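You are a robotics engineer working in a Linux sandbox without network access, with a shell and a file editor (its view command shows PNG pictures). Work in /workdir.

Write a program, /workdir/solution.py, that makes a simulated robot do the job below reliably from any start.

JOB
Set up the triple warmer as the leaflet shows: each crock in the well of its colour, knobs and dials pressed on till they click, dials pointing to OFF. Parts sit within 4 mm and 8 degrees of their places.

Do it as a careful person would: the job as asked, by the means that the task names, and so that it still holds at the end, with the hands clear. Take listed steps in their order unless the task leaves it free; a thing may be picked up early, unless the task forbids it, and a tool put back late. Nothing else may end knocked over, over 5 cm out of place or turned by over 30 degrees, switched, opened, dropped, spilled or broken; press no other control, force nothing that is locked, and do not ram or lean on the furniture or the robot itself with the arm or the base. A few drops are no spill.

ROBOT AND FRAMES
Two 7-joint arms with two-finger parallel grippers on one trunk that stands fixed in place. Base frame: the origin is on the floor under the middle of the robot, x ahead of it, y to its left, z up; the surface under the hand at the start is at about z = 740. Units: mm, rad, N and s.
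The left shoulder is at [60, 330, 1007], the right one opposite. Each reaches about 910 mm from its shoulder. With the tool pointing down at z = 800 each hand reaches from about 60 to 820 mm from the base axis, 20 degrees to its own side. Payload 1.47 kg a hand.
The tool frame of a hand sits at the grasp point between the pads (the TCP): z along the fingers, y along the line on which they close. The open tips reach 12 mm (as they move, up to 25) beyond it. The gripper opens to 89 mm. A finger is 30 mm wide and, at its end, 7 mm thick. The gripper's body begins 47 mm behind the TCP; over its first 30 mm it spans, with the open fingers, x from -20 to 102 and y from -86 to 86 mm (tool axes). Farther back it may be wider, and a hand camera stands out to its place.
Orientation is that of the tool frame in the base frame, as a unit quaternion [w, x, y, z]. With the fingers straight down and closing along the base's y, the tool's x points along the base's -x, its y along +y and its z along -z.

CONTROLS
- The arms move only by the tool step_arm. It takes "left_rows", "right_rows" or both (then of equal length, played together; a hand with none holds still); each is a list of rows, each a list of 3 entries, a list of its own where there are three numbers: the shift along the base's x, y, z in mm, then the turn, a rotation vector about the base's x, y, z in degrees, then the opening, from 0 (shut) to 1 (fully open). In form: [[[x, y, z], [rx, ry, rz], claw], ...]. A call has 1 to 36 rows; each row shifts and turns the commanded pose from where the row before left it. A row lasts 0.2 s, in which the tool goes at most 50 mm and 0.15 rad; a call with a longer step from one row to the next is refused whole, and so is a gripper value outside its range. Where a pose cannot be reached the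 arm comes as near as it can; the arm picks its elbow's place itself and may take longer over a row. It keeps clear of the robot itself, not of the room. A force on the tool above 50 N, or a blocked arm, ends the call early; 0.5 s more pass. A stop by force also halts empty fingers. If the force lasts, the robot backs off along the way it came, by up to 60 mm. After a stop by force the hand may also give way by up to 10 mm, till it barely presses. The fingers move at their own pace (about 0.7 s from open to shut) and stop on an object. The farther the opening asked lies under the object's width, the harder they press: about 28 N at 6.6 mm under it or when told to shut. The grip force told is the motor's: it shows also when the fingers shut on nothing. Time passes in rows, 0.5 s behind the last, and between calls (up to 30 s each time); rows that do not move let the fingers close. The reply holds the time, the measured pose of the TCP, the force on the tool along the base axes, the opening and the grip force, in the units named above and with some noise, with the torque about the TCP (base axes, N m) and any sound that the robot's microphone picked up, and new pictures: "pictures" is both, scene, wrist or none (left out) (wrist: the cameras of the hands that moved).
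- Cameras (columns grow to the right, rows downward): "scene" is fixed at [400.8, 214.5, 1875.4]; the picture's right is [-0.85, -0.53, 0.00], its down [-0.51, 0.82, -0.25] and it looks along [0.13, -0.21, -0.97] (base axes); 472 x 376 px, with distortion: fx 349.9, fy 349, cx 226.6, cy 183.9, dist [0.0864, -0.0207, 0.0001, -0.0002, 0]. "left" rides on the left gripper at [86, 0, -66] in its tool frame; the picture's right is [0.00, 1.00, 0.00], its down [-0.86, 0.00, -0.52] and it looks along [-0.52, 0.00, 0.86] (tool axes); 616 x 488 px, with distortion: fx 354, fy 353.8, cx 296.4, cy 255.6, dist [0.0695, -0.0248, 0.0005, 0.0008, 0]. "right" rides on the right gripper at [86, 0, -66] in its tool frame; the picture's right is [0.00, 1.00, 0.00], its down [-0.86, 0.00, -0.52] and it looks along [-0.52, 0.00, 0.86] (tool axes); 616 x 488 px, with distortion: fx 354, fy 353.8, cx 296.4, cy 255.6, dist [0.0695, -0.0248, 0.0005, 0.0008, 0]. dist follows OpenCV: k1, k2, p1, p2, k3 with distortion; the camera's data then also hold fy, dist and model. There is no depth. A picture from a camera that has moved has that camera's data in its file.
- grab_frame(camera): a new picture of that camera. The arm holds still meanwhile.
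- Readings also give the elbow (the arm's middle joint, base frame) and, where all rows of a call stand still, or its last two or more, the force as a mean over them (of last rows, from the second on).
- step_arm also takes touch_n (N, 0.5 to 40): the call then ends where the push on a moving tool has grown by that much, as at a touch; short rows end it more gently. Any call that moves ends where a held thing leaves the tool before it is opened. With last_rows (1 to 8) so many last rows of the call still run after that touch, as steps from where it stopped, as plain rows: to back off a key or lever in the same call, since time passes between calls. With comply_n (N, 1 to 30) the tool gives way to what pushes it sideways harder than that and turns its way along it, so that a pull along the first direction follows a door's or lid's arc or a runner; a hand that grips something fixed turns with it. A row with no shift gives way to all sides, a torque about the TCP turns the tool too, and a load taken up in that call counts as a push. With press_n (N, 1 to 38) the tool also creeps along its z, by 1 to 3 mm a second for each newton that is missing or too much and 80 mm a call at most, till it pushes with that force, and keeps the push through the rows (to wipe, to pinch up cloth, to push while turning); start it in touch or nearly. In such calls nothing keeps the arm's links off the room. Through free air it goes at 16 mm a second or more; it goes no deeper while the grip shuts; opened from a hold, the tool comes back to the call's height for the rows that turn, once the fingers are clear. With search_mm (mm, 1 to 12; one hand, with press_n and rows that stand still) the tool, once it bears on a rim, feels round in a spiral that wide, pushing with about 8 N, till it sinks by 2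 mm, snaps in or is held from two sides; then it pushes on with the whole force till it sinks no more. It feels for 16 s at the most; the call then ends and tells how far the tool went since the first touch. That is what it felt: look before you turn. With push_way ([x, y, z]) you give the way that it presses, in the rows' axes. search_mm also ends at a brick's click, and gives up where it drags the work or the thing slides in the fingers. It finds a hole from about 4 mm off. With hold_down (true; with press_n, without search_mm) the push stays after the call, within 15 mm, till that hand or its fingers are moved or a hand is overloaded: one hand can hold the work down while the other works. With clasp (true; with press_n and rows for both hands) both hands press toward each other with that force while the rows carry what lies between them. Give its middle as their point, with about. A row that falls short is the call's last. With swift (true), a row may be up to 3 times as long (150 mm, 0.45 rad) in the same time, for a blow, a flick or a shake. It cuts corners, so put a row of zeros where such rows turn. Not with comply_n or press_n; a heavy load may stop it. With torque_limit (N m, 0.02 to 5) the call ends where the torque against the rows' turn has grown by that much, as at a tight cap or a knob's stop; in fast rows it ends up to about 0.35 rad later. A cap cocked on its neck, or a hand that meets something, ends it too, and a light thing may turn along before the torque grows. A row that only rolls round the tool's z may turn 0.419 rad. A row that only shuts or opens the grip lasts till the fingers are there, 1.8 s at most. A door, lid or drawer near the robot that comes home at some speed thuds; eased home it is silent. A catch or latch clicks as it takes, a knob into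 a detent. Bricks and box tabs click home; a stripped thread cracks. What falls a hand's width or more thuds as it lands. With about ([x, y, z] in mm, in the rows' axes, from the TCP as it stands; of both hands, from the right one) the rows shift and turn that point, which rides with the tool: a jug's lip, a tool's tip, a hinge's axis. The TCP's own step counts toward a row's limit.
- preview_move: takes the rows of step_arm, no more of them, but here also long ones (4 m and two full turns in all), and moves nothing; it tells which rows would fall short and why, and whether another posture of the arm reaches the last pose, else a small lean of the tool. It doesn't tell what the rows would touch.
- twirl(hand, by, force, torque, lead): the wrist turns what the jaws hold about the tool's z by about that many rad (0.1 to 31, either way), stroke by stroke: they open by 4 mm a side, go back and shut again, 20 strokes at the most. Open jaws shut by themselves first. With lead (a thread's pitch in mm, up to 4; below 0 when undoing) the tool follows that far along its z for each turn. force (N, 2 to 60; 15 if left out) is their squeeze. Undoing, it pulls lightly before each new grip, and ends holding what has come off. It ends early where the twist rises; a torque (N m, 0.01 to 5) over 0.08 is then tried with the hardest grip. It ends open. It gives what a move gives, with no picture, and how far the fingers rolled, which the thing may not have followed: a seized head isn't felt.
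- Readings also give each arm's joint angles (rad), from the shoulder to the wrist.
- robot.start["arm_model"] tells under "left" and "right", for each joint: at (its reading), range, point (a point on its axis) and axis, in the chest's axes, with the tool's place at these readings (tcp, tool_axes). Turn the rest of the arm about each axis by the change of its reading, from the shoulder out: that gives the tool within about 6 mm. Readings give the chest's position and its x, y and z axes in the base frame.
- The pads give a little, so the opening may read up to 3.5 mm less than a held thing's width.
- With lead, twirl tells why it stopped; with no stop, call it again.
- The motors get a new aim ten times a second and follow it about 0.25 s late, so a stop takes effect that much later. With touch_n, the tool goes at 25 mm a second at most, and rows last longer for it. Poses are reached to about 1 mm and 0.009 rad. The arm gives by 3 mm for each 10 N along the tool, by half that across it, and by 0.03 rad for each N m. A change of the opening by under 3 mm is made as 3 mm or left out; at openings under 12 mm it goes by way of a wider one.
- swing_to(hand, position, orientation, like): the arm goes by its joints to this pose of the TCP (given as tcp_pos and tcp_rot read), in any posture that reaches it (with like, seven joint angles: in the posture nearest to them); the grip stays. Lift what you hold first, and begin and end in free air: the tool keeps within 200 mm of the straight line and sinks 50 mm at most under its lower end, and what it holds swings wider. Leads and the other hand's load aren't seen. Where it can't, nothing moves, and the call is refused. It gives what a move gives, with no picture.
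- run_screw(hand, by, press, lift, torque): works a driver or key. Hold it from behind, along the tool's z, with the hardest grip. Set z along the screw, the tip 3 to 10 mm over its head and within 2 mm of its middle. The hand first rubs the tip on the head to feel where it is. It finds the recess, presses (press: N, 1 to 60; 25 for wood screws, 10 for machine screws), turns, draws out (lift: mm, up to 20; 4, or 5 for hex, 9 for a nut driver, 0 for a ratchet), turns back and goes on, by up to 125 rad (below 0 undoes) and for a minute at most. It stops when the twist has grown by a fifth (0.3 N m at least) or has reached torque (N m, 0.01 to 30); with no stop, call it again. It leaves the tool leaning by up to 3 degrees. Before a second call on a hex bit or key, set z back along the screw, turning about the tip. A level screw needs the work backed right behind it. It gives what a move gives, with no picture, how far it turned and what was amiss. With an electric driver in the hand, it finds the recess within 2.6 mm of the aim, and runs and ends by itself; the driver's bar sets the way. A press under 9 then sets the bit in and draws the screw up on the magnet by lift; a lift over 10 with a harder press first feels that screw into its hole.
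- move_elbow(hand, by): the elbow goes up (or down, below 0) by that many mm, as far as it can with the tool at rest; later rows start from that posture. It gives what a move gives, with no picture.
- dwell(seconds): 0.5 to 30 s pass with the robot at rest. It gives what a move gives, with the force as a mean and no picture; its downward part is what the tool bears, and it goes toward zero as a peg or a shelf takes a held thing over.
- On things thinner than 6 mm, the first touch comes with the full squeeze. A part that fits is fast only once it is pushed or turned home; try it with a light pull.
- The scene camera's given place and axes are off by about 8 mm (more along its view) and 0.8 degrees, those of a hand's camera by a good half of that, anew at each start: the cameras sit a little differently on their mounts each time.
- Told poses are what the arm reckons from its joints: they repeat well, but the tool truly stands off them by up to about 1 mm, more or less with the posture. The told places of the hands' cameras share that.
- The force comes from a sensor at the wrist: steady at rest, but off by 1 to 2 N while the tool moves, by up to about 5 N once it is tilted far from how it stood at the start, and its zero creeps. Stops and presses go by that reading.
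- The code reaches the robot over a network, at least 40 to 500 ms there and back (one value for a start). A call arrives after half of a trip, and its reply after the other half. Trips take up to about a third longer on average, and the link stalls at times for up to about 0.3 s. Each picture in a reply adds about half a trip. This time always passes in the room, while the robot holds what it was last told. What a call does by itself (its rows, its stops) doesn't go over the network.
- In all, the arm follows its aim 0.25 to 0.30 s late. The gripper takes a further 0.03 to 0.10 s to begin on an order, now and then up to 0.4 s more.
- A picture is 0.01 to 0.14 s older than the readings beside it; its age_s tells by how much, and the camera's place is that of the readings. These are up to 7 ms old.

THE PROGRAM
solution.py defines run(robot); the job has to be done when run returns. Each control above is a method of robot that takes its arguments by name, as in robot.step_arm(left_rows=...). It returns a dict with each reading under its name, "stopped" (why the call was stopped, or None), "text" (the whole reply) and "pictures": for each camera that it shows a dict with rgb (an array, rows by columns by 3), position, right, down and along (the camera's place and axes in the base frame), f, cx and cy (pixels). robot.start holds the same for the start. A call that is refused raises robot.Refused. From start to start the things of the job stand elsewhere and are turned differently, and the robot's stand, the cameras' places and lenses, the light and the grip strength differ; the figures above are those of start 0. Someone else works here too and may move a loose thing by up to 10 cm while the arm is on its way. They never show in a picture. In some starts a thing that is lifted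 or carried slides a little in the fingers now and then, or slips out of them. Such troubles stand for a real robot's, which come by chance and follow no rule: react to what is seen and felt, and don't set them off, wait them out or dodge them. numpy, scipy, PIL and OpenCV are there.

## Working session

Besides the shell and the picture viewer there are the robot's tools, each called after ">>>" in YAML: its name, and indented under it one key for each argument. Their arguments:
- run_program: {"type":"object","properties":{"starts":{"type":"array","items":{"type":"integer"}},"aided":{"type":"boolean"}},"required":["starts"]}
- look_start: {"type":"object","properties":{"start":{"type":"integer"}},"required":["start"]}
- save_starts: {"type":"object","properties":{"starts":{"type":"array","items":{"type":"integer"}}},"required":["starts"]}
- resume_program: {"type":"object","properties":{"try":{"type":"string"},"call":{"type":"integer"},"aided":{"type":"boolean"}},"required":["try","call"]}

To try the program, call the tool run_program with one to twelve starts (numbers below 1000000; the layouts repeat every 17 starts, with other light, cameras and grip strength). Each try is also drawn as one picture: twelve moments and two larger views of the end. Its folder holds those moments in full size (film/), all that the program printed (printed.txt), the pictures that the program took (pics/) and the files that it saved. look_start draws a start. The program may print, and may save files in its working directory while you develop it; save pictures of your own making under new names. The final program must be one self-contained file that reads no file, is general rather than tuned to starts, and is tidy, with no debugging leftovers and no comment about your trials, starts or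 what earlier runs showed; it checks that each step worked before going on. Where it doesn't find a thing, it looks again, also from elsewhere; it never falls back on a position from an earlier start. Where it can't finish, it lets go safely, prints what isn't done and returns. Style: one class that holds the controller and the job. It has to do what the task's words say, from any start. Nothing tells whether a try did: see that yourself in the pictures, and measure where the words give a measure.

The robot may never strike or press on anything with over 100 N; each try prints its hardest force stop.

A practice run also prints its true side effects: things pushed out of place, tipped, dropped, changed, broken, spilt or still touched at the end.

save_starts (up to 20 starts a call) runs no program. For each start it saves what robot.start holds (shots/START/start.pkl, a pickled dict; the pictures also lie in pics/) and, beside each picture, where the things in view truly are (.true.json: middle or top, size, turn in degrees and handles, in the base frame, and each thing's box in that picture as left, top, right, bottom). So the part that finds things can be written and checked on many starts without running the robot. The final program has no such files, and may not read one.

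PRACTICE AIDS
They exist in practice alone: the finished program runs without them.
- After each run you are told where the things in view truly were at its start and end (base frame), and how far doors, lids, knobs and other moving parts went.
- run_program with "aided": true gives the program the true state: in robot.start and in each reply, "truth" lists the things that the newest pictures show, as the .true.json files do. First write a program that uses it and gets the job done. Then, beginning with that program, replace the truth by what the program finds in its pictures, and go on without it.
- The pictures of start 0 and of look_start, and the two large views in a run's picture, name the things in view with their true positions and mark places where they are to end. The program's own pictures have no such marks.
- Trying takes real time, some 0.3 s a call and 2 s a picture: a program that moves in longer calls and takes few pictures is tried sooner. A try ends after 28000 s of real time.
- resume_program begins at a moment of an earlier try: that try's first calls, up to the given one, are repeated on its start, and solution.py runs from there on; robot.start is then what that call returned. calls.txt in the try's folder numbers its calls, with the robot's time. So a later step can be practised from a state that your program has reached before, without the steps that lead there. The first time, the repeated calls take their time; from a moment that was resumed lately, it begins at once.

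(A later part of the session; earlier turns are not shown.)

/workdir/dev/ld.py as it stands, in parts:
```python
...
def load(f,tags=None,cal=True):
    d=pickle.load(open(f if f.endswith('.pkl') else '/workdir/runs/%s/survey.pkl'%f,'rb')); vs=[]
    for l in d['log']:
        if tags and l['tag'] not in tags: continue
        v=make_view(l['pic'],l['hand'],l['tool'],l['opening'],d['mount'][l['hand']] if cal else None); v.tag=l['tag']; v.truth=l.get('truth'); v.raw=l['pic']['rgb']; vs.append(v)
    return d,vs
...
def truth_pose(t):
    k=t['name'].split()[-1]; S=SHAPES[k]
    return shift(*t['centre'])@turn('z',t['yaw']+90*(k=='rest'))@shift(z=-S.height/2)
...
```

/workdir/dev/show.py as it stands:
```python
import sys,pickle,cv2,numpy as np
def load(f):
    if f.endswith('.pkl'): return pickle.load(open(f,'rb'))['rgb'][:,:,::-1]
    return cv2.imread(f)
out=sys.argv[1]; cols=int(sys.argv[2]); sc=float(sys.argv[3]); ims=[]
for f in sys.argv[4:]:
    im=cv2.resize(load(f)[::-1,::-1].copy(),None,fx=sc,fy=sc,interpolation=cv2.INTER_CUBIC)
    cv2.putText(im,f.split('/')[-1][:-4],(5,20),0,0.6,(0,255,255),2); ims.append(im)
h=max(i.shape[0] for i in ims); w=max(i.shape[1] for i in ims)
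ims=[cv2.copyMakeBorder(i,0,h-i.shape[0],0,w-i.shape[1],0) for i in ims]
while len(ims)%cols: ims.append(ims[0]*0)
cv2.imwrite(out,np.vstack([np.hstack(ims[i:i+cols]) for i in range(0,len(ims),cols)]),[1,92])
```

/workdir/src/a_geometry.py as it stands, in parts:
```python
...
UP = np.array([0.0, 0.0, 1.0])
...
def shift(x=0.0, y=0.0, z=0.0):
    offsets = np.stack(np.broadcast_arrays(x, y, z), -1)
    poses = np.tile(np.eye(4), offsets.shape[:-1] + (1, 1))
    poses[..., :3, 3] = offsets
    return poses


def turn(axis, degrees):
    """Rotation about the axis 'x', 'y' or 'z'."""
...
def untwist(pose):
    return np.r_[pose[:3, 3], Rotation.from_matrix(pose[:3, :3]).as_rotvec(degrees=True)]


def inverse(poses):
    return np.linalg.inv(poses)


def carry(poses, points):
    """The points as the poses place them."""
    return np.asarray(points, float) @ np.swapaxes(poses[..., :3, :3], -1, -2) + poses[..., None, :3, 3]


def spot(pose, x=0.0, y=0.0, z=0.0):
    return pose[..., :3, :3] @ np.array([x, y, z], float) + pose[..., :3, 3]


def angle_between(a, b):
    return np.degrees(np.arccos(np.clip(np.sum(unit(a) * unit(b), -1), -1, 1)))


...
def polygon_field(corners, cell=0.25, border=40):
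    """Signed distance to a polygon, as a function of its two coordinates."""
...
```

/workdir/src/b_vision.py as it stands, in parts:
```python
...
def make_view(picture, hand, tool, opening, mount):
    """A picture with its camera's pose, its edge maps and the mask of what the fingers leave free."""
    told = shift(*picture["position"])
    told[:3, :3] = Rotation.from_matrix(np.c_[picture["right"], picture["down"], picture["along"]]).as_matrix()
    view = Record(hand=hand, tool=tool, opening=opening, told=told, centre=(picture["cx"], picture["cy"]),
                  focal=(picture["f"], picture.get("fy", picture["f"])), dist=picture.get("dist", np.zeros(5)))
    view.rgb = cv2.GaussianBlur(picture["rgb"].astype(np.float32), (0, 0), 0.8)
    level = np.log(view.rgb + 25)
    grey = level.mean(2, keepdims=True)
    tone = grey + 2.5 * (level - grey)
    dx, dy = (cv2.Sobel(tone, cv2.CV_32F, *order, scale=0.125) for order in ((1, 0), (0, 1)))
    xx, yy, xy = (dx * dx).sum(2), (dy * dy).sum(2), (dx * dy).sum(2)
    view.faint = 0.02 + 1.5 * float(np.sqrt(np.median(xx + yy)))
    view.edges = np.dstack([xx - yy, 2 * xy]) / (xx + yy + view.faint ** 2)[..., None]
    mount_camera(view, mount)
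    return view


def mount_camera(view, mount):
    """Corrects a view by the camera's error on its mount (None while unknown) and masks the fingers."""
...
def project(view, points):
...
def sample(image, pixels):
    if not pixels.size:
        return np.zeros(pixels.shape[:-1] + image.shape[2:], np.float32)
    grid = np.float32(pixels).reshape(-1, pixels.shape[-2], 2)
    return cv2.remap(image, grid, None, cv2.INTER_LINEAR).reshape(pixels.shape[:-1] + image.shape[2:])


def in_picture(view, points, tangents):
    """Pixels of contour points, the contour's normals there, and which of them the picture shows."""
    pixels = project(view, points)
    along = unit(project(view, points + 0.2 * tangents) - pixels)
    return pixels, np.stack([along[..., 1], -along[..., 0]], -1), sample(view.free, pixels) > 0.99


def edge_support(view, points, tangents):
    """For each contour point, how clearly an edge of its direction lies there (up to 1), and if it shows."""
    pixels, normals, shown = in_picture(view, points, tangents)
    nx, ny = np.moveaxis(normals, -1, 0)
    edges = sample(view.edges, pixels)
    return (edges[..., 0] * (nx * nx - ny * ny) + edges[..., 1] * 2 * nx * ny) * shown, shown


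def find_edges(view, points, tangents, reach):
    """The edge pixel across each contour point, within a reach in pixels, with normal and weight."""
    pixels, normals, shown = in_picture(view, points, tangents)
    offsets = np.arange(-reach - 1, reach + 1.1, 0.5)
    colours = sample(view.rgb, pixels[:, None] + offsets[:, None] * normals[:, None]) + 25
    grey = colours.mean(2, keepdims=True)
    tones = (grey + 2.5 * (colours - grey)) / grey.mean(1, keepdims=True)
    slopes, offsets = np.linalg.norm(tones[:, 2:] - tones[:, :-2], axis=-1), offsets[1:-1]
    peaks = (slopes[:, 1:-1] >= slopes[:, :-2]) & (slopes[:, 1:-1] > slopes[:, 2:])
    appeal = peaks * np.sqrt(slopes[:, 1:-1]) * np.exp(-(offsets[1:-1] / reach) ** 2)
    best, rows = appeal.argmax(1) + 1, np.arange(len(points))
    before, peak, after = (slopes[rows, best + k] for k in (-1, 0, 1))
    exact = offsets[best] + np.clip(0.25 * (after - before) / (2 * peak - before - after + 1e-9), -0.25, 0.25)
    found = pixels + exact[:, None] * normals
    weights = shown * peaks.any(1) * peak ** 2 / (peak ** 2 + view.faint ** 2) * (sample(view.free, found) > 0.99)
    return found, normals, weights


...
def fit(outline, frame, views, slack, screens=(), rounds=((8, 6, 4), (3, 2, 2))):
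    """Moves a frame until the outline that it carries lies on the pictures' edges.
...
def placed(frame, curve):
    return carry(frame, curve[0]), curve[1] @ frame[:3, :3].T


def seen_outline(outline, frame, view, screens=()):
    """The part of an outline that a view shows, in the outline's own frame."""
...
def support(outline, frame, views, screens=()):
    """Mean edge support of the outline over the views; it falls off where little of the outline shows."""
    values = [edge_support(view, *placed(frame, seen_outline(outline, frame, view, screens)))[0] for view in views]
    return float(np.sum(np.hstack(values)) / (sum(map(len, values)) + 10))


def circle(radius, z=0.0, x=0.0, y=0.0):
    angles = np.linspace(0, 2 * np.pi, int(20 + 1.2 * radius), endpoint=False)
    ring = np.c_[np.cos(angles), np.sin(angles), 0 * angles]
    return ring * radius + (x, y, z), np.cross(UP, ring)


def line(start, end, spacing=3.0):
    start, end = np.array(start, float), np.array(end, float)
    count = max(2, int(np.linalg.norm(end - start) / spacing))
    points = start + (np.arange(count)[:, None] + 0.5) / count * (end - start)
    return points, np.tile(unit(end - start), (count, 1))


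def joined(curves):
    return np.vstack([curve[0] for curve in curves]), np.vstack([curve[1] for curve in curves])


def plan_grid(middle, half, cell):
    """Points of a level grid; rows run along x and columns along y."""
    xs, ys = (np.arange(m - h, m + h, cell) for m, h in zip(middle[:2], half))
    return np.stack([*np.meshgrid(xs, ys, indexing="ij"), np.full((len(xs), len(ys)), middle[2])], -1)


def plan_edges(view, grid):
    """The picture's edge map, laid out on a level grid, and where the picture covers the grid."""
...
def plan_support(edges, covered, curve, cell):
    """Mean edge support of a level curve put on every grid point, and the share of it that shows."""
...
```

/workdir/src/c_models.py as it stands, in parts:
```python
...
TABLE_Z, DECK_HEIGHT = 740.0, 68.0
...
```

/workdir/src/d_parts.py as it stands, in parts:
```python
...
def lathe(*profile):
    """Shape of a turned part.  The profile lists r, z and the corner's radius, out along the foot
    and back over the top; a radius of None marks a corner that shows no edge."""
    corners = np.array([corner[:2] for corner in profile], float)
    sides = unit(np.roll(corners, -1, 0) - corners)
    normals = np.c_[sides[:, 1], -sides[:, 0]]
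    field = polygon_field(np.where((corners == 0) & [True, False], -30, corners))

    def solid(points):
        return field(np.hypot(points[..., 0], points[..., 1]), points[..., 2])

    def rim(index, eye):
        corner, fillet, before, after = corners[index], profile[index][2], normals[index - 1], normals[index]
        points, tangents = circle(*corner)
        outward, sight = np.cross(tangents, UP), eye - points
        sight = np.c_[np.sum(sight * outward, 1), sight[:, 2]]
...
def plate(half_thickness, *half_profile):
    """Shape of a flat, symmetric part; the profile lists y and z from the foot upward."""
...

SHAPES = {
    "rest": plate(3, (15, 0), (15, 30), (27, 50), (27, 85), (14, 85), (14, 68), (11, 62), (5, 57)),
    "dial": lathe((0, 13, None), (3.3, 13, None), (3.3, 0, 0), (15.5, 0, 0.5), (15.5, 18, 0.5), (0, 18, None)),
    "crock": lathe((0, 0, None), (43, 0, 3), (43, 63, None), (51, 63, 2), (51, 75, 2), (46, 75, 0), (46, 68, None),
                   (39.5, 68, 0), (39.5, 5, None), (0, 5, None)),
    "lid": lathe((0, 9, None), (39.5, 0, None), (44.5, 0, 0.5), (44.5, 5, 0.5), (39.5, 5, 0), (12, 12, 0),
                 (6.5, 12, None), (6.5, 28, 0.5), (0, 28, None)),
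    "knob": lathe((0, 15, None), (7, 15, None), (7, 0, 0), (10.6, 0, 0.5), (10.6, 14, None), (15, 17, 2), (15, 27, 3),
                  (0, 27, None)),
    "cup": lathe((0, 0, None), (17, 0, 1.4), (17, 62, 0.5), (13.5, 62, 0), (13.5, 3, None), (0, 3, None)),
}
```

View /workdir/dev/a.jpg

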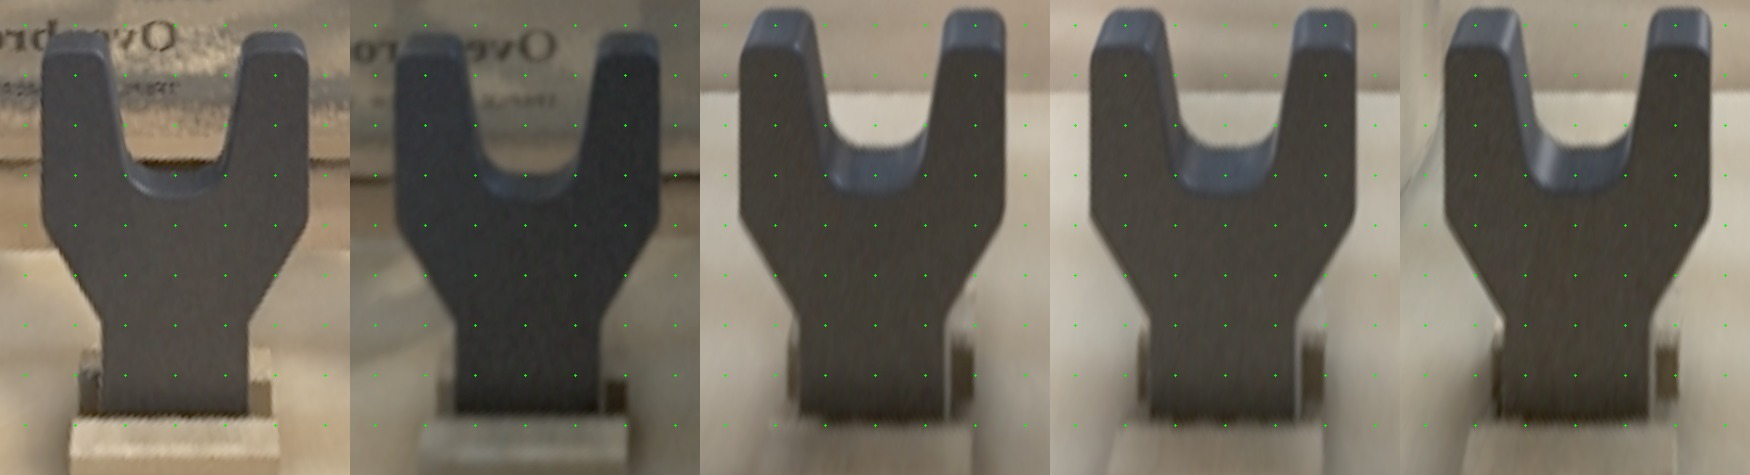

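```bash
cd /workdir && python - <<'E'
s=open('src/d_parts.py').read()
s=s.replace('plate(3, (15, 0), (15, 30), (27, 50), (27, 85), (14, 85), (14, 68), (11, 62), (5, 57))','plate(3, (15, 0), (15, 31), (27, 51.5), (26.9, 84.7), (13.6, 84.7), (10.2, 60), (5, 56))')
s=s.replace('''    field = polygon_field(np.where((corners == 0) & [True, False], -30, corners))
''','''    cuts = np.array([[0.8 * (corner[2] or 0)] for corner in profile])
    chamfered = np.hstack([corners - cuts * np.roll(sides, 1, 0), corners + cuts * sides]).reshape(-1, 2)
    field = polygon_field(np.where((chamfered == 0) & [True, False], -30, chamfered))
''')
open('src/d_parts.py','w').write(s)
E
cat > dev/opt.py <<'E'
exec(open('dev/ld.py').read())
kind=sys.argv[1]
M={'crock':(lambda p:lathe((0,0,None),(p[0],0,p[1]),(p[2],p[3],None),(p[4],p[3],p[5]),(p[4],75,p[6]),(p[7],75,0),(p[7],p[8],None),(p[9],p[8],0),(p[9]-1,5,None),(0,5,None)),[42,3,43,64,51,2,2,46,68,39.5]),
'knob':(lambda p:lathe((0,15,None),(7,15,None),(7,0,0),(p[0],0,.5),(p[0],p[1]-2,None),(p[2],p[1],p[3]),(p[2],27,p[4]),(0,27,None)),[10.6,17,15,2.5,3]),
'lid':(lambda p:lathe((0,8,None),(39.5,0,None),(p[0],p[6],p[7]),(p[0],p[1],p[8]),(p[2],p[1],0),(p[3],p[4],0),(6.5,p[4],None),(p[5],28,.5),(0,28,None)),[44.5,5,39.5,12,12,6.5,0,.5,.5]),
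'cup':(lambda p:lathe((0,0,None),(p[0],0,p[1]),(p[2],62,p[3]),(p[4],62,0),(p[4],3,None),(0,3,None)),[17,1.2,17,.5,13.5])}
make,p=M[kind]; p=np.array(p,float); data=[]
for f in sorted(glob.glob('runs/010_*/survey.pkl')):
    d,vs=load(f,['close'])
    n=0
    for a,b in zip(vs[::2],vs[1::2]):
        t=a.truth
        if t['name'].split()[-1]!=kind or t['tilt'] or n>1: continue
        n+=1; T=shift(z=d['deck'][a.hand][2,3]-808)@truth_pose(t)
        data.append([fit(SHAPES[kind].outline,T,[a,b],(5,5,.05,.05,.05,.01)),[a,b]])
def score(p):
    S=make(p); o=[]
    for T,vs in data:
        F=fit(S.outline,T,vs,(2,2,.03,.03,.03,.01),rounds=((2,2),))
        for v in vs:
            pts,tg=placed(F,seen_outline(S.outline,F,v)); fd,nm,w=find_edges(v,pts,tg,3)
            o.append(np.mean(w*np.exp(-(np.sum((fd-project(v,pts))*nm,1)/.7)**2)))
    return np.mean(o)
best=score(p); print(kind,len(data),best)
for st in (1,1,.5,.5,.25,.12):
    for i in range(len(p)):
        for sg in (1,-1):
            q=p.copy(); q[i]+=sg*st
            if q[i]<0: continue
            s=score(q)
            if s>best+2e-4: best,p=s,q; break
print(kind,round(best,3),p)
E
(python dev/opt.py crock; python dev/opt.py cup) & (python dev/opt.py lid; python dev/opt.py knob); wait
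python dev/show.py dev/a.jpg 4 0.75 runs/00[56]_start1/{crock_side,crock_own,lid_side,lid_own,knob_side,knob_under,dial_under,cup_under}.pkl 2>&1 | tail -1; ls runs/005_start1/*.pkl | wc -l
```

```text
lid 12 0.4776638564746472
lid 0.581 [44.5   5.12 39.75 11.12 12.    5.    0.12  0.    0.87]
crock 15 0.29013504377295996
crock 0.586 [43.87  3.87 45.25 64.25 51.    2.12  1.5  47.25 68.   39.87]
knob 9 0.5823290352283229
knob 0.741 [ 7.72 20.   14.88  5.5   2.38]
cup 6 0.4909045431589511
cup 0.552 [17.    3.58 17.    0.5  13.75]
13
```

```bash
cd /workdir && python dev/show.py dev/a.jpg 3 1.0 $(ls runs/00[56]_start1/{crock_side,crock_own,lid_side,lid_own,knob_side,knob_own,knob_under,dial_own,dial_under}.pkl 2>/dev/null)
```

```text
(no output)
```

View /workdir/dev/a.jpg

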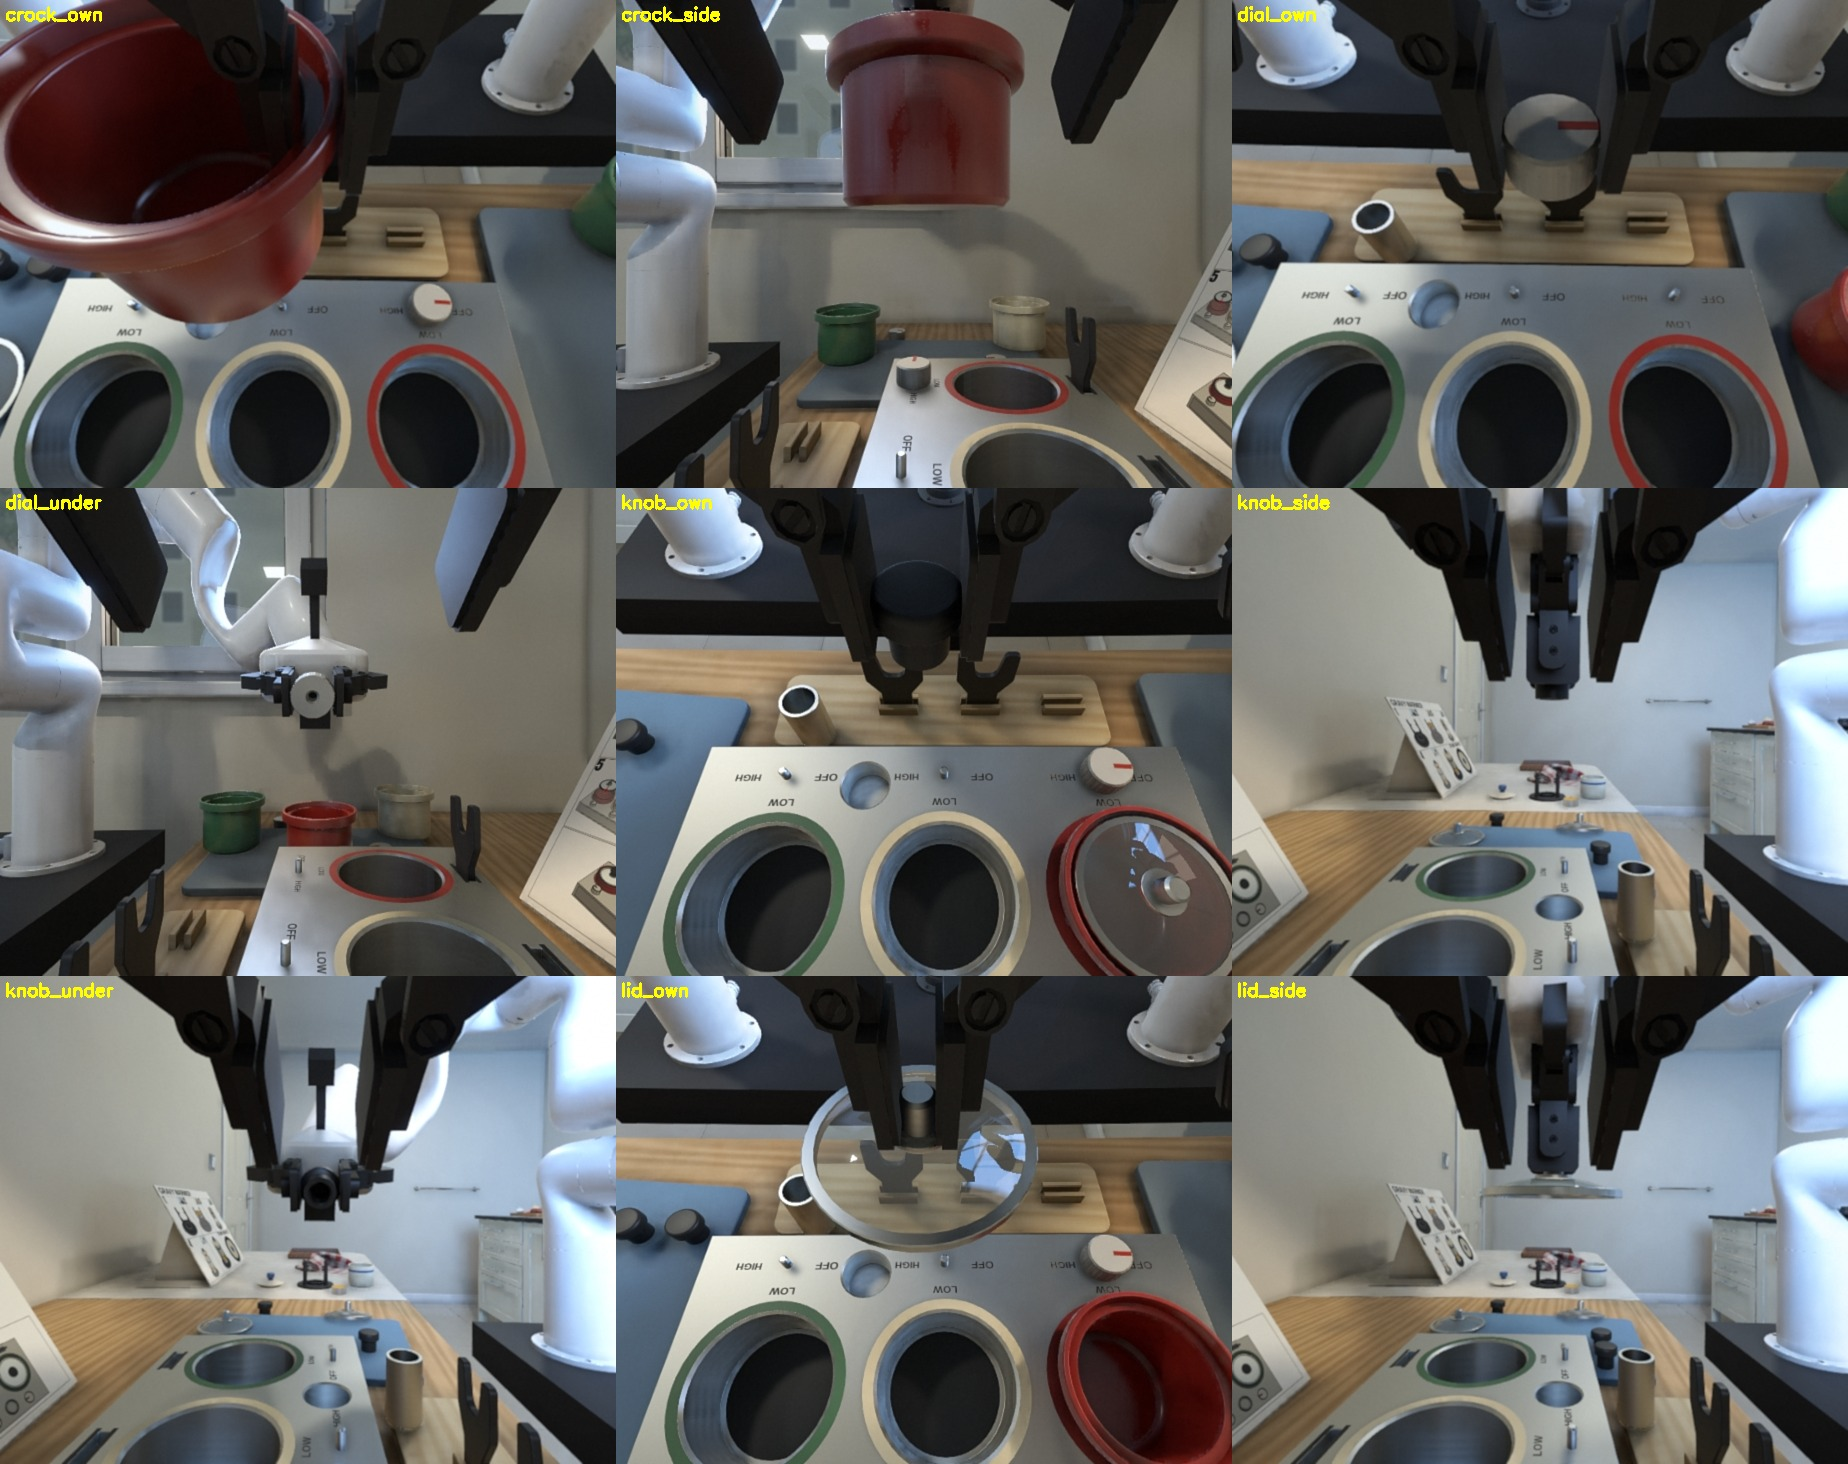

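```bash
cd /workdir && python - <<'E'
s=open('src/d_parts.py').read()
a=s.index('SHAPES = {')
s=s[:a]+'''SHAPES = {
    "rest": plate(3, (15, 0), (15, 31), (27, 51.5), (26.9, 84.7), (13.6, 84.7), (10.2, 60), (5, 56)),
    "dial": lathe((0, 13, None), (3.3, 13, None), (3.3, 0, 0), (15.5, 0, 0.5), (15.5, 18, 0.5), (0, 18, None)),
    "crock": lathe((0, 0, None), (44.2, 0, 3.8), (44.2, 63.5, None), (51, 63.5, 2), (51, 75, 1.4), (47.2, 75, 0),
                   (47.2, 68, None), (39.9, 68, 0), (39.9, 5, None), (0, 5, None)),
    "lid": lathe((0, 8, None), (39.7, 0, None), (44.5, 0, 0), (44.5, 5, 0.8), (39.7, 5, 0), (11.2, 12, 0),
                 (6.2, 12, None), (6.2, 28, 1.4), (0, 28, None)),
    "knob": lathe((0, 15, None), (7, 15, None), (7, 0, 0), (10.4, 0, 1), (10.4, 15, None), (15, 18.5, 3.5),
                  (15, 27, 2.4), (0, 27, None)),
    "cup": lathe((0, 0, None), (17, 0, 3), (17, 62, 0.5), (13.75, 62, 0), (13.75, 3, None), (0, 3, None)),
}
RESTING_TILTS = {"rest": (0, 90), "dial": (0, 28, 90, 180), "crock": (0,), "lid": (0,), "knob": (0, 82, 180),
                 "cup": (0, 90, 180)}


def stance(kind, tilt, yaw):
    """Pose of a part that rests on z = 0 with its middle over the origin."""
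    shape = SHAPES[kind]
    pose = turn("z", yaw) @ turn("y", tilt) @ shift(z=-shape.height / 2)
    return shift(z=-carry(pose, shape.hull)[..., 2].min(-1)) @ pose


def stances(kind):
    for tilt in RESTING_TILTS[kind]:
        step = 360 if tilt % 180 == 0 and kind != "rest" else 45 if tilt < 45 and kind != "rest" else 20
        for yaw in range(0, 360, step):
            yield tilt, stance(kind, tilt, yaw)


def middle_of(kind, pose):
    return spot(pose, z=SHAPES[kind].height / 2)


def tilt_of(pose):
    return angle_between(pose[..., :3, 2], UP)


def fit_part(kind, pose, views, screens, play, lean, **options):
    """Fits a part's pose, expected to be off by about play in place and by about lean in direction."""
    shape = SHAPES[kind]
    middle = shift(z=shape.height / 2)

    def outline(eye):
        return placed(inverse(middle), shape.outline(eye + middle[:3, 3]))
    slack = (play, play, play, lean, lean, max(lean, 3) if kind == "rest" else 0.01)
    return fit(outline, pose @ middle, views, slack, screens, **options) @ inverse(middle)


def rate(kind, pose, views, screens):
    """How well a part at this pose matches the pictures: the mean edge support, and the evidence,
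    which also grows with the length of outline that is matched."""
    outline = SHAPES[kind].outline
    values = np.hstack([edge_support(view, *placed(pose, seen_outline(outline, pose, view, screens)))[0]
                        for view in views] + [np.zeros(10)])
    return values.mean(), np.sum(values - 0.3)


def hunt(kind, views, place, reach, floors, screens, tries=4):
    """The best match of a part that rests within reach of a place, in any of its stances."""
    shape = SHAPES[kind]
    offsets = plan_grid((0, 0, 0), (reach + 0.1, reach + 0.1), 3.0).reshape(-1, 3)
    guesses = []
    for floor, (tilt, pose) in itertools.product(floors, stances(kind)):
        pose = shift(place[0], place[1], floor) @ pose
        sums, counts = np.zeros(len(offsets)), np.full(len(offsets), 6.0)
        for view in views:
            points, tangents = placed(pose, shape.outline(spot(inverse(pose) @ view.eye)))
            some = slice(None, None, 1 + len(points) // 45)
            values, shown = rough_support(view, points[some], tangents[some], offsets)
            sums, counts = sums + values.sum(1), counts + shown.sum(1)
        best = np.argmax(sums / counts)
        guesses.append((sums[best] / counts[best], tilt, shift(*offsets[best]) @ pose))
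    matches = []
    for _, group in itertools.groupby(sorted(guesses, key=lambda g: (g[1], -g[0])), lambda g: g[1]):
        for _, tilt, pose in itertools.islice(group, tries):
            pose = fit_part(kind, pose, views, screens, 4, 6, rounds=((5, 4, 3), (3, 2)))
            matches.append(Record(kind=kind, pose=pose))
            matches[-1].support, matches[-1].evidence = rate(kind, pose, views, screens)
    return max(matches, key=lambda match: match.evidence)


'''
open('src/d_parts.py','w').write(s)
s=open('src/b_vision.py').read()
s=s.replace('''def find_edges(''','''def rough_support(view, points, tangents, offsets):
    """Like edge_support, but less exacting, for each of several small shifts of the contour."""
    pixels, normals, _ = in_picture(view, points, tangents)
    middle = points.mean(0)
    pixels = pixels + (project(view, middle + offsets) - project(view, middle))[:, None]
    nx, ny = normals.T
    edges, shown = sample(view.wide_edges, pixels), sample(view.free, pixels)
    return (edges[..., 0] * (nx * nx - ny * ny) + edges[..., 1] * 2 * nx * ny) * shown, shown


def find_edges(''')
s=s.replace('''    mount_camera(view, mount)
    return view''','''    view.wide_edges = cv2.GaussianBlur(view.edges, (0, 0), 1.2)
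    mount_camera(view, mount)
    return view''')
open('src/b_vision.py','w').write(s)
E
cat > src/e_scene.py <<'E'
# ---------------------------------------------------------------------------------------------
# What else is on the table
# ---------------------------------------------------------------------------------------------

MAT, BOARD, BOARD_HEIGHT = (165, 115), (45, 170), 10.0
HOLDERS = (127.5, 42.5, -42.5, -127.5)
LEAFLET_HALF_WIDTH, LEAFLET_LENGTH, LEAFLET_LEAN = 210, 297, 30


def plan_of(views, deck, z, cell=2.0):
    """Mean edge map of the views on a level of the table top, where the warmer doesn't hide it."""
    grid = plan_grid((deck[0, 3] + 20, deck[1, 3], z), (370, 700), cell)
    plan = Record(grid=grid, cell=cell, edges=0, covered=0)
    for view in views:
        edges, covered = plan_edges(view, grid)
        for share in (0, 0.5, 1):
            rise = share * (deck[2, 3] - z) / (view.eye[2, 3] - z)
            local = carry(inverse(deck), grid + max(rise, 0) * (spot(view.eye) - grid))
            covered = covered * ((np.abs(local[..., 0]) > 97) | (np.abs(local[..., 1]) > 187))
        plan.edges, plan.covered = plan.edges + edges * covered[..., None], plan.covered + covered
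    plan.edges, plan.covered = plan.edges / np.maximum(plan.covered, 1)[..., None], np.minimum(plan.covered, 1)
    return plan


def peaks(scores, apart, least):
    """Indices of a map's local maxima, the best first."""
    found = np.argwhere((scores == maximum_filter(scores, apart)) & (scores > least))
    return sorted(map(tuple, found), key=lambda index: -scores[index])


def match_flat(plan, curve, yaws, allowed=True):
    """Places where a level curve matches the plan's edges, as (support, pose), the best first."""
    edges = cv2.GaussianBlur(plan.edges, (0, 0), 0.8)
    maps = np.array([plan_support(edges, plan.covered, placed(turn("z", yaw), curve), plan.cell)[0] for yaw in yaws])
    scores = maps.max(0) * allowed
    return [(scores[index], shift(*plan.grid[index]) @ turn("z", yaws[maps[(slice(None), *index)].argmax()]))
            for index in peaks(scores, int(24 / plan.cell), 0.15)]


def rectangle(half_x, half_y, corner=12):
    x, y = half_x - corner, half_y - corner
    return joined([line((-x, side * half_y, 0), (x, side * half_y, 0), 5) for side in (1, -1)]
                  + [line((side * half_x, -y, 0), (side * half_x, y, 0), 5) for side in (1, -1)])


def locate_flats(plan, views, half, count):
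    """Poses of the top faces of the best matching flat rectangles."""
    curve, poses = rectangle(*half), []
    for score, pose in match_flat(plan, curve, np.arange(-15, 15.1, 1.5)):
        if len(poses) < count and score > 0.3 and all(np.linalg.norm(spot(pose) - spot(p)) > 200 for p in poses):
            poses.append(fit(lambda eye: curve, pose, views, (4, 4, 0.01, 0.01, 0.01, 2), rounds=((4, 3, 2),)))
    return poses


def locate_leaflet(plan, deck):
    """Pose of the middle of the leaflet's foot behind the warmer; the nearest likely one if none shows."""
    local = carry(inverse(deck), plan.grid)
    foot = line((0, -LEAFLET_HALF_WIDTH, 0), (0, LEAFLET_HALF_WIDTH, 0))
    sides = [line((0, side * LEAFLET_HALF_WIDTH, 0), (30, side * LEAFLET_HALF_WIDTH, 0), 1) for side in (1, -1)]
    found = match_flat(plan, joined([foot]), np.arange(-24, 24.1, 1), (local[..., 0] > 130) & (np.abs(local[..., 1]) < 150))
    return found[0][1] if found else deck @ shift(150, 0, -DECK_HEIGHT)


def locate_side(plan, deck, side):
    """Base y of the table's left (1) or right (-1) edge."""
    out = side * (plan.grid[0, :, 1] - deck[1, 3])
    rows = np.abs(plan.grid[:, 0, 0] - deck[0, 3]) < 220
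    scores = -plan.edges[rows, :, 0].mean(0) * (out > 520) - 0.001 * np.abs(out - 600)
    return plan.grid[0, scores.argmax(), 1]


E
cat > dev/t7.py <<'E'
exec(open('dev/ld.py').read())
for f in sorted(glob.glob('runs/0[01][09]_*/survey.pkl')):
    d,vs=load(f,['look','over'])
    if not d['deck']: continue
    W=d['deck']['left']; t0=time.time()
    top=plan_of(vs,W,750); low=plan_of(vs,W,740); t1=time.time()
    mats=locate_flats(top,vs,MAT,2); board=locate_flats(top,vs,BOARD,1); L=locate_leaflet(low,W)
    u=lambda T:untwist(T)[[0,1,5]].round(1).tolist()
    out=joined([line((0,-210,0),(0,210,0))]+[line((0,s*210,0),(0,s*210,297)) for s in(1,-1)]+[line((0,-210,297),(0,210,297))])
    F=max((fit(lambda e:out,L@shift(0,y)@turn('y',a),vs,(5,20,.1,.1,10,2),rounds=((8,8,6,4,3,2),)) for a in (20,25,30,35,40) for y in(-15,0,15)),key=lambda F:support(lambda e:out,F,vs))
    print(f[9:-11],'mats',[u(m) for m in mats],'board',[u(m) for m in board],'leaf',(np.array(u(L))-[*W[:2,3],0]).round(),untwist(inverse(L)@F).round(1)[[0,1,4,5]],round(support(lambda e:out,F,vs),2),'sides',[round(locate_side(low,W,s)-W[1,3]) for s in(1,-1)],round(t1-t0,1),round(time.time()-t1,1))
E
python dev/t7.py
```

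```text
start1 mats [[479.1, -338.0, -4.6], [455.4, 321.2, -1.2]] board [[335.2, -6.9, 0.4]] leaf [202.  -6.   7.] [ 1.   2.8 26.9  0.6] 0.89 sides [604, -602] 0.9 2.5
start2 mats [[539.0, -396.2, -2.9], [553.2, 298.1, 4.9]] board [[436.2, -58.0, -0.1]] leaf [194. -12.  -2.] [ 0.6  3.6 28.1  0.8] 0.88 sides [606, -602] 0.8 2.5
start3 mats [[455.4, -436.1, -0.0], [414.1, -206.6, -0.0]] board [[315.9, -114.4, 2.2]] leaf [212. -16.  13.] [ 0.1 -1.7 28.5  0.1] 0.9 sides [606, -604] 0.8 2.5
start4 mats [[589.8, -250.2, 7.6], [602.2, 428.1, 0.1]] board [[466.9, 89.6, 1.0]] leaf [180.  10.   0.] [-0.4  0.9 26.9  0.5] 0.88 sides [602, -602] 0.8 2.4
start10 mats [[554.4, -292.9, -0.2], [534.0, 368.5, 1.1]] board [[435.5, 40.8, -0.1]] leaf [198. -20.   9.] [-0.2  5.4 27.2  0.4] 0.9 sides [602, -606] 0.8 2.5
start11 mats [[554.4, -292.0, -0.1], [645.1, 139.4, -1.1]] board [[434.1, 40.5, -0.1]] leaf [212.  36.   0.] [ 1.2  2.  24.4  0.1] 0.91 sides [606, -600] 0.8 2.5
start12 mats [[637.3, -298.8, -2.9], [633.7, 369.3, 2.0]] board [[518.7, 22.0, -2.2]] leaf [204.   8.  -6.] [ 2.3  3.  28.  -0.9] 0.78 sides [606, -602] 0.8 2.4
start16 mats [[579.0, -292.6, -0.0], [578.6, 365.7, 1.4]] board [[434.7, 42.8, 0.0]] leaf [218.  38.  -4.] [ 0.2 -1.6 25.8  0.3] 0.9 sides [610, -604] 0.8 2.4
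start3 mats [[455.5, -436.2, -0.0], [413.9, -206.7, 0.0]] board [[315.6, -114.2, 2.3]] leaf [214. -24.  13.] [ 0.1  7.2 28.1  0.3] 0.88 sides [606, -604] 0.8 2.4
start5 mats [[555.2, -241.7, -0.2], [630.7, -12.5, -0.1]] board [[420.7, 91.9, 0.1]] leaf [196. -30.  -2.] [ 0.1 -3.1 28.5 -0.3] 0.79 sides [606, -606] 0.8 2.3
start6 mats [[600.1, -354.4, -4.8], [590.2, 355.9, 0.3]] board [[491.0, -9.4, -0.7]] leaf [196. -38.   5.] [ 0.9  0.6 24.3 -0.3] 0.81 sides [600, -610] 0.7 2.3
start8 mats [[555.1, -243.0, 0.3], [564.3, 431.1, -1.3]] board [[437.2, 85.0, 0.0]] leaf [196.  60. -14.] [ 0.9 -6.1 29.4 -0. ] 0.76 sides [602, -612] 0.8 2.4
```

```bash
cd /workdir && python - <<'E'
s=open('src/e_scene.py').read()
a=s.index('def locate_flats'); b=s.index('def locate_side')
s=s[:a]+'''def locate_flat(plan, views, half, allowed):
    """Pose of the top face of a flat rectangle, or None."""
    curve = rectangle(*half)
    found = match_flat(plan, curve, np.arange(-15, 15.1, 1.5), allowed)
    if found:
        return fit(lambda eye: curve, found[0][1], views, (4, 4, 0.01, 0.01, 0.01, 2), rounds=((4, 3, 2),))
    return None


def locate_leaflet(plan, allowed):
    """Pose of the middle of the leaflet's foot, or None."""
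    foot = line((0, -LEAFLET_HALF_WIDTH, 0), (0, LEAFLET_HALF_WIDTH, 0))
    found = match_flat(plan, foot, np.arange(-24, 24.1, 1), allowed)
    return found[0][1] if found else None


'''+s[b:]
open('src/e_scene.py','w').write(s)
E
cat > dev/t8.py <<'E'
exec(open('dev/ld.py').read())
CUES={'crock':((815,825),(51,39.9)),'lid':((745,755),(44.5,39.7)),'small':((757,767,777,803,812),(15.5,))}
for f in sorted(glob.glob('runs/0[01][09]_*/survey.pkl')):
    d,vs=load(f,['look','over'])
    if not d['deck']: continue
    W=d['deck']['left']; t0=time.time(); print(f[9:-11])
    for name,(levels,radii) in CUES.items():
        curve=joined([circle(r) for r in radii]); maps=[]
        for z in levels:
            p=plan_of(vs,W,z); maps.append(plan_support(cv2.GaussianBlur(p.edges,(0,0),.6),p.covered,curve,2.)[0])
        loc=carry(inverse(W),p.grid); m=np.max(maps,0)*(loc[...,0]>-300)*(np.abs(loc[...,1])<590)*((loc[...,0]<170)|(np.abs(loc[...,1])>240)&(loc[...,0]<300))
        o=[]
        for i in peaks(m,13,.15)[:14 if name=='small' else 4]:
            P=p.grid[i].copy(); P[2]=levels[np.array(maps)[:,i[0],i[1]].argmax()]
            t=min(d['truth'],key=lambda t:np.linalg.norm(P[:2]-t['centre'][:2])); e=np.linalg.norm(P[:2]-t['centre'][:2])
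            o.append('%s%s:%.2f'%((t['name'].split()[-1][:2]+('*' if t['tilt'] else '')) if e<32 else '--','(%d)'%e if 6<e<32 else '',m[i]))
        print('  ',' '.join(o))
E
python dev/t8.py
```

```text
start1
   cr:0.78 cr:0.70 cr:0.53 --:0.19
   li:0.77 li:0.75 li*:0.75 cr:0.59
   di:0.82 cu:0.79 di:0.78 di:0.75 kn:0.64 kn:0.63 kn:0.62 --:0.42 li*(28):0.32 --:0.32 --:0.32 --:0.31 --:0.30 li*(27):0.30
start2
   cr:0.73 cr*:0.56 cr*:0.51 li*(7):0.21
   li:0.81 li*:0.81 li:0.78 cr:0.47
   di:0.74 kn:0.66 --:0.61 kn:0.55 di*:0.52 kn:0.52 li:0.35 li(31):0.32 --:0.31 li:0.30 li(26):0.30 --:0.30 cu*(19):0.30 --:0.29
start3
   cr:0.77 cr*:0.63 cr:0.58 li(19):0.20
   li:0.75 li:0.73 li*:0.64 cr:0.53
   di:0.79 cu:0.79 di:0.77 di:0.71 kn:0.69 kn*:0.65 kn:0.56 --:0.35 kn(23):0.34 --:0.32 cu(21):0.32 --:0.31 --:0.31 --:0.31
start4
   cr:0.75 cr*(6):0.64 cr*:0.45 --:0.18
   li:0.79 li:0.77 li:0.74 cr:0.57
   cu:0.83 --:0.80 di:0.79 di:0.74 kn:0.65 kn:0.59 kn:0.58 li(27):0.34 cr(21):0.33 li(25):0.32 cr*(19):0.31 --:0.31 cr(24):0.30 li(28):0.30
start10
   cr:0.80 cr:0.66 cr*:0.54 li(18):0.25
   li:0.79 li:0.77 li*:0.75 cr:0.57
   di:0.77 di:0.76 kn:0.64 kn:0.60 di*:0.54 kn:0.54 --:0.36 li:0.34 cr(25):0.34 li:0.33 --:0.31 --:0.31 --:0.31 cu*(20):0.30
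start11
   cr:0.66 cr:0.63 cr:0.55 --:0.19
   li*:0.76 li:0.72 li*:0.62 cr:0.39
   di:0.74 di:0.73 di:0.73 kn:0.72 kn:0.68 cu:0.66 cr(19):0.33 --:0.33 --:0.31 --:0.30 --:0.30 kn*:0.29 li*(31):0.28 --:0.28
start12
   cr:0.74 cr:0.62 cr*:0.51 --:0.19
   li:0.81 li*:0.77 li:0.70 cr:0.50
   cu:0.80 di:0.79 di:0.72 di:0.71 kn:0.71 kn:0.63 kn:0.52 li:0.34 cr(20):0.31 li(27):0.30 li*(28):0.30 --:0.30 li(28):0.29 --:0.29
start16
   cr:0.76 cr:0.67 cr:0.50 li(14):0.21
   li*:0.81 li:0.80 li*:0.71 cr:0.57
   cu:0.75 di:0.72 di:0.71 di:0.70 kn:0.69 kn:0.57 kn:0.54 li:0.37 li*(27):0.35 li*(27):0.33 li*(28):0.33 li*(27):0.32 --:0.29 --:0.29
start3
   cr:0.79 cr*:0.61 cr:0.60 --:0.20
   li:0.74 li:0.71 li*:0.65 cr:0.54
   cu:0.80 di:0.77 di:0.76 di:0.74 kn:0.69 kn*:0.65 kn:0.58 --:0.36 --:0.34 re(11):0.32 cu(21):0.32 cr*(20):0.31 --:0.31 re(13):0.30
start5
   cr:0.76 cr:0.63 cr*(6):0.52 --:0.18
   li:0.78 li:0.70 li*:0.65 cr:0.54
   cu:0.78 di:0.75 di:0.71 kn:0.67 kn:0.58 di*:0.47 kn*:0.33 li*(30):0.32 --:0.30 --:0.29 cu(23):0.28 li:0.27 --:0.26 --:0.26
start6
   cr:0.63 cr*:0.59 cr*:0.53 li(23):0.24
   li:0.83 li:0.78 li*:0.64 cr*:0.41
   --:0.72 kn:0.70 kn:0.64 kn:0.57 di:0.49 di*:0.46 li*(25):0.37 --:0.36 li*(27):0.33 --:0.30 cr*(11):0.30 li*(29):0.29 li(6):0.29 cr*:0.29
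start8
   cr:0.77 cr:0.65 cr:0.55 --:0.18
   li:0.77 li*:0.66 li*:0.63 cr:0.58
   di:0.78 cu(12):0.78 di:0.73 di:0.68 kn:0.57 kn:0.56 kn:0.50 cu(21):0.45 --:0.41 li*(26):0.36 li*(26):0.29 li*(26):0.28 --:0.28 li*(26):0.28
```

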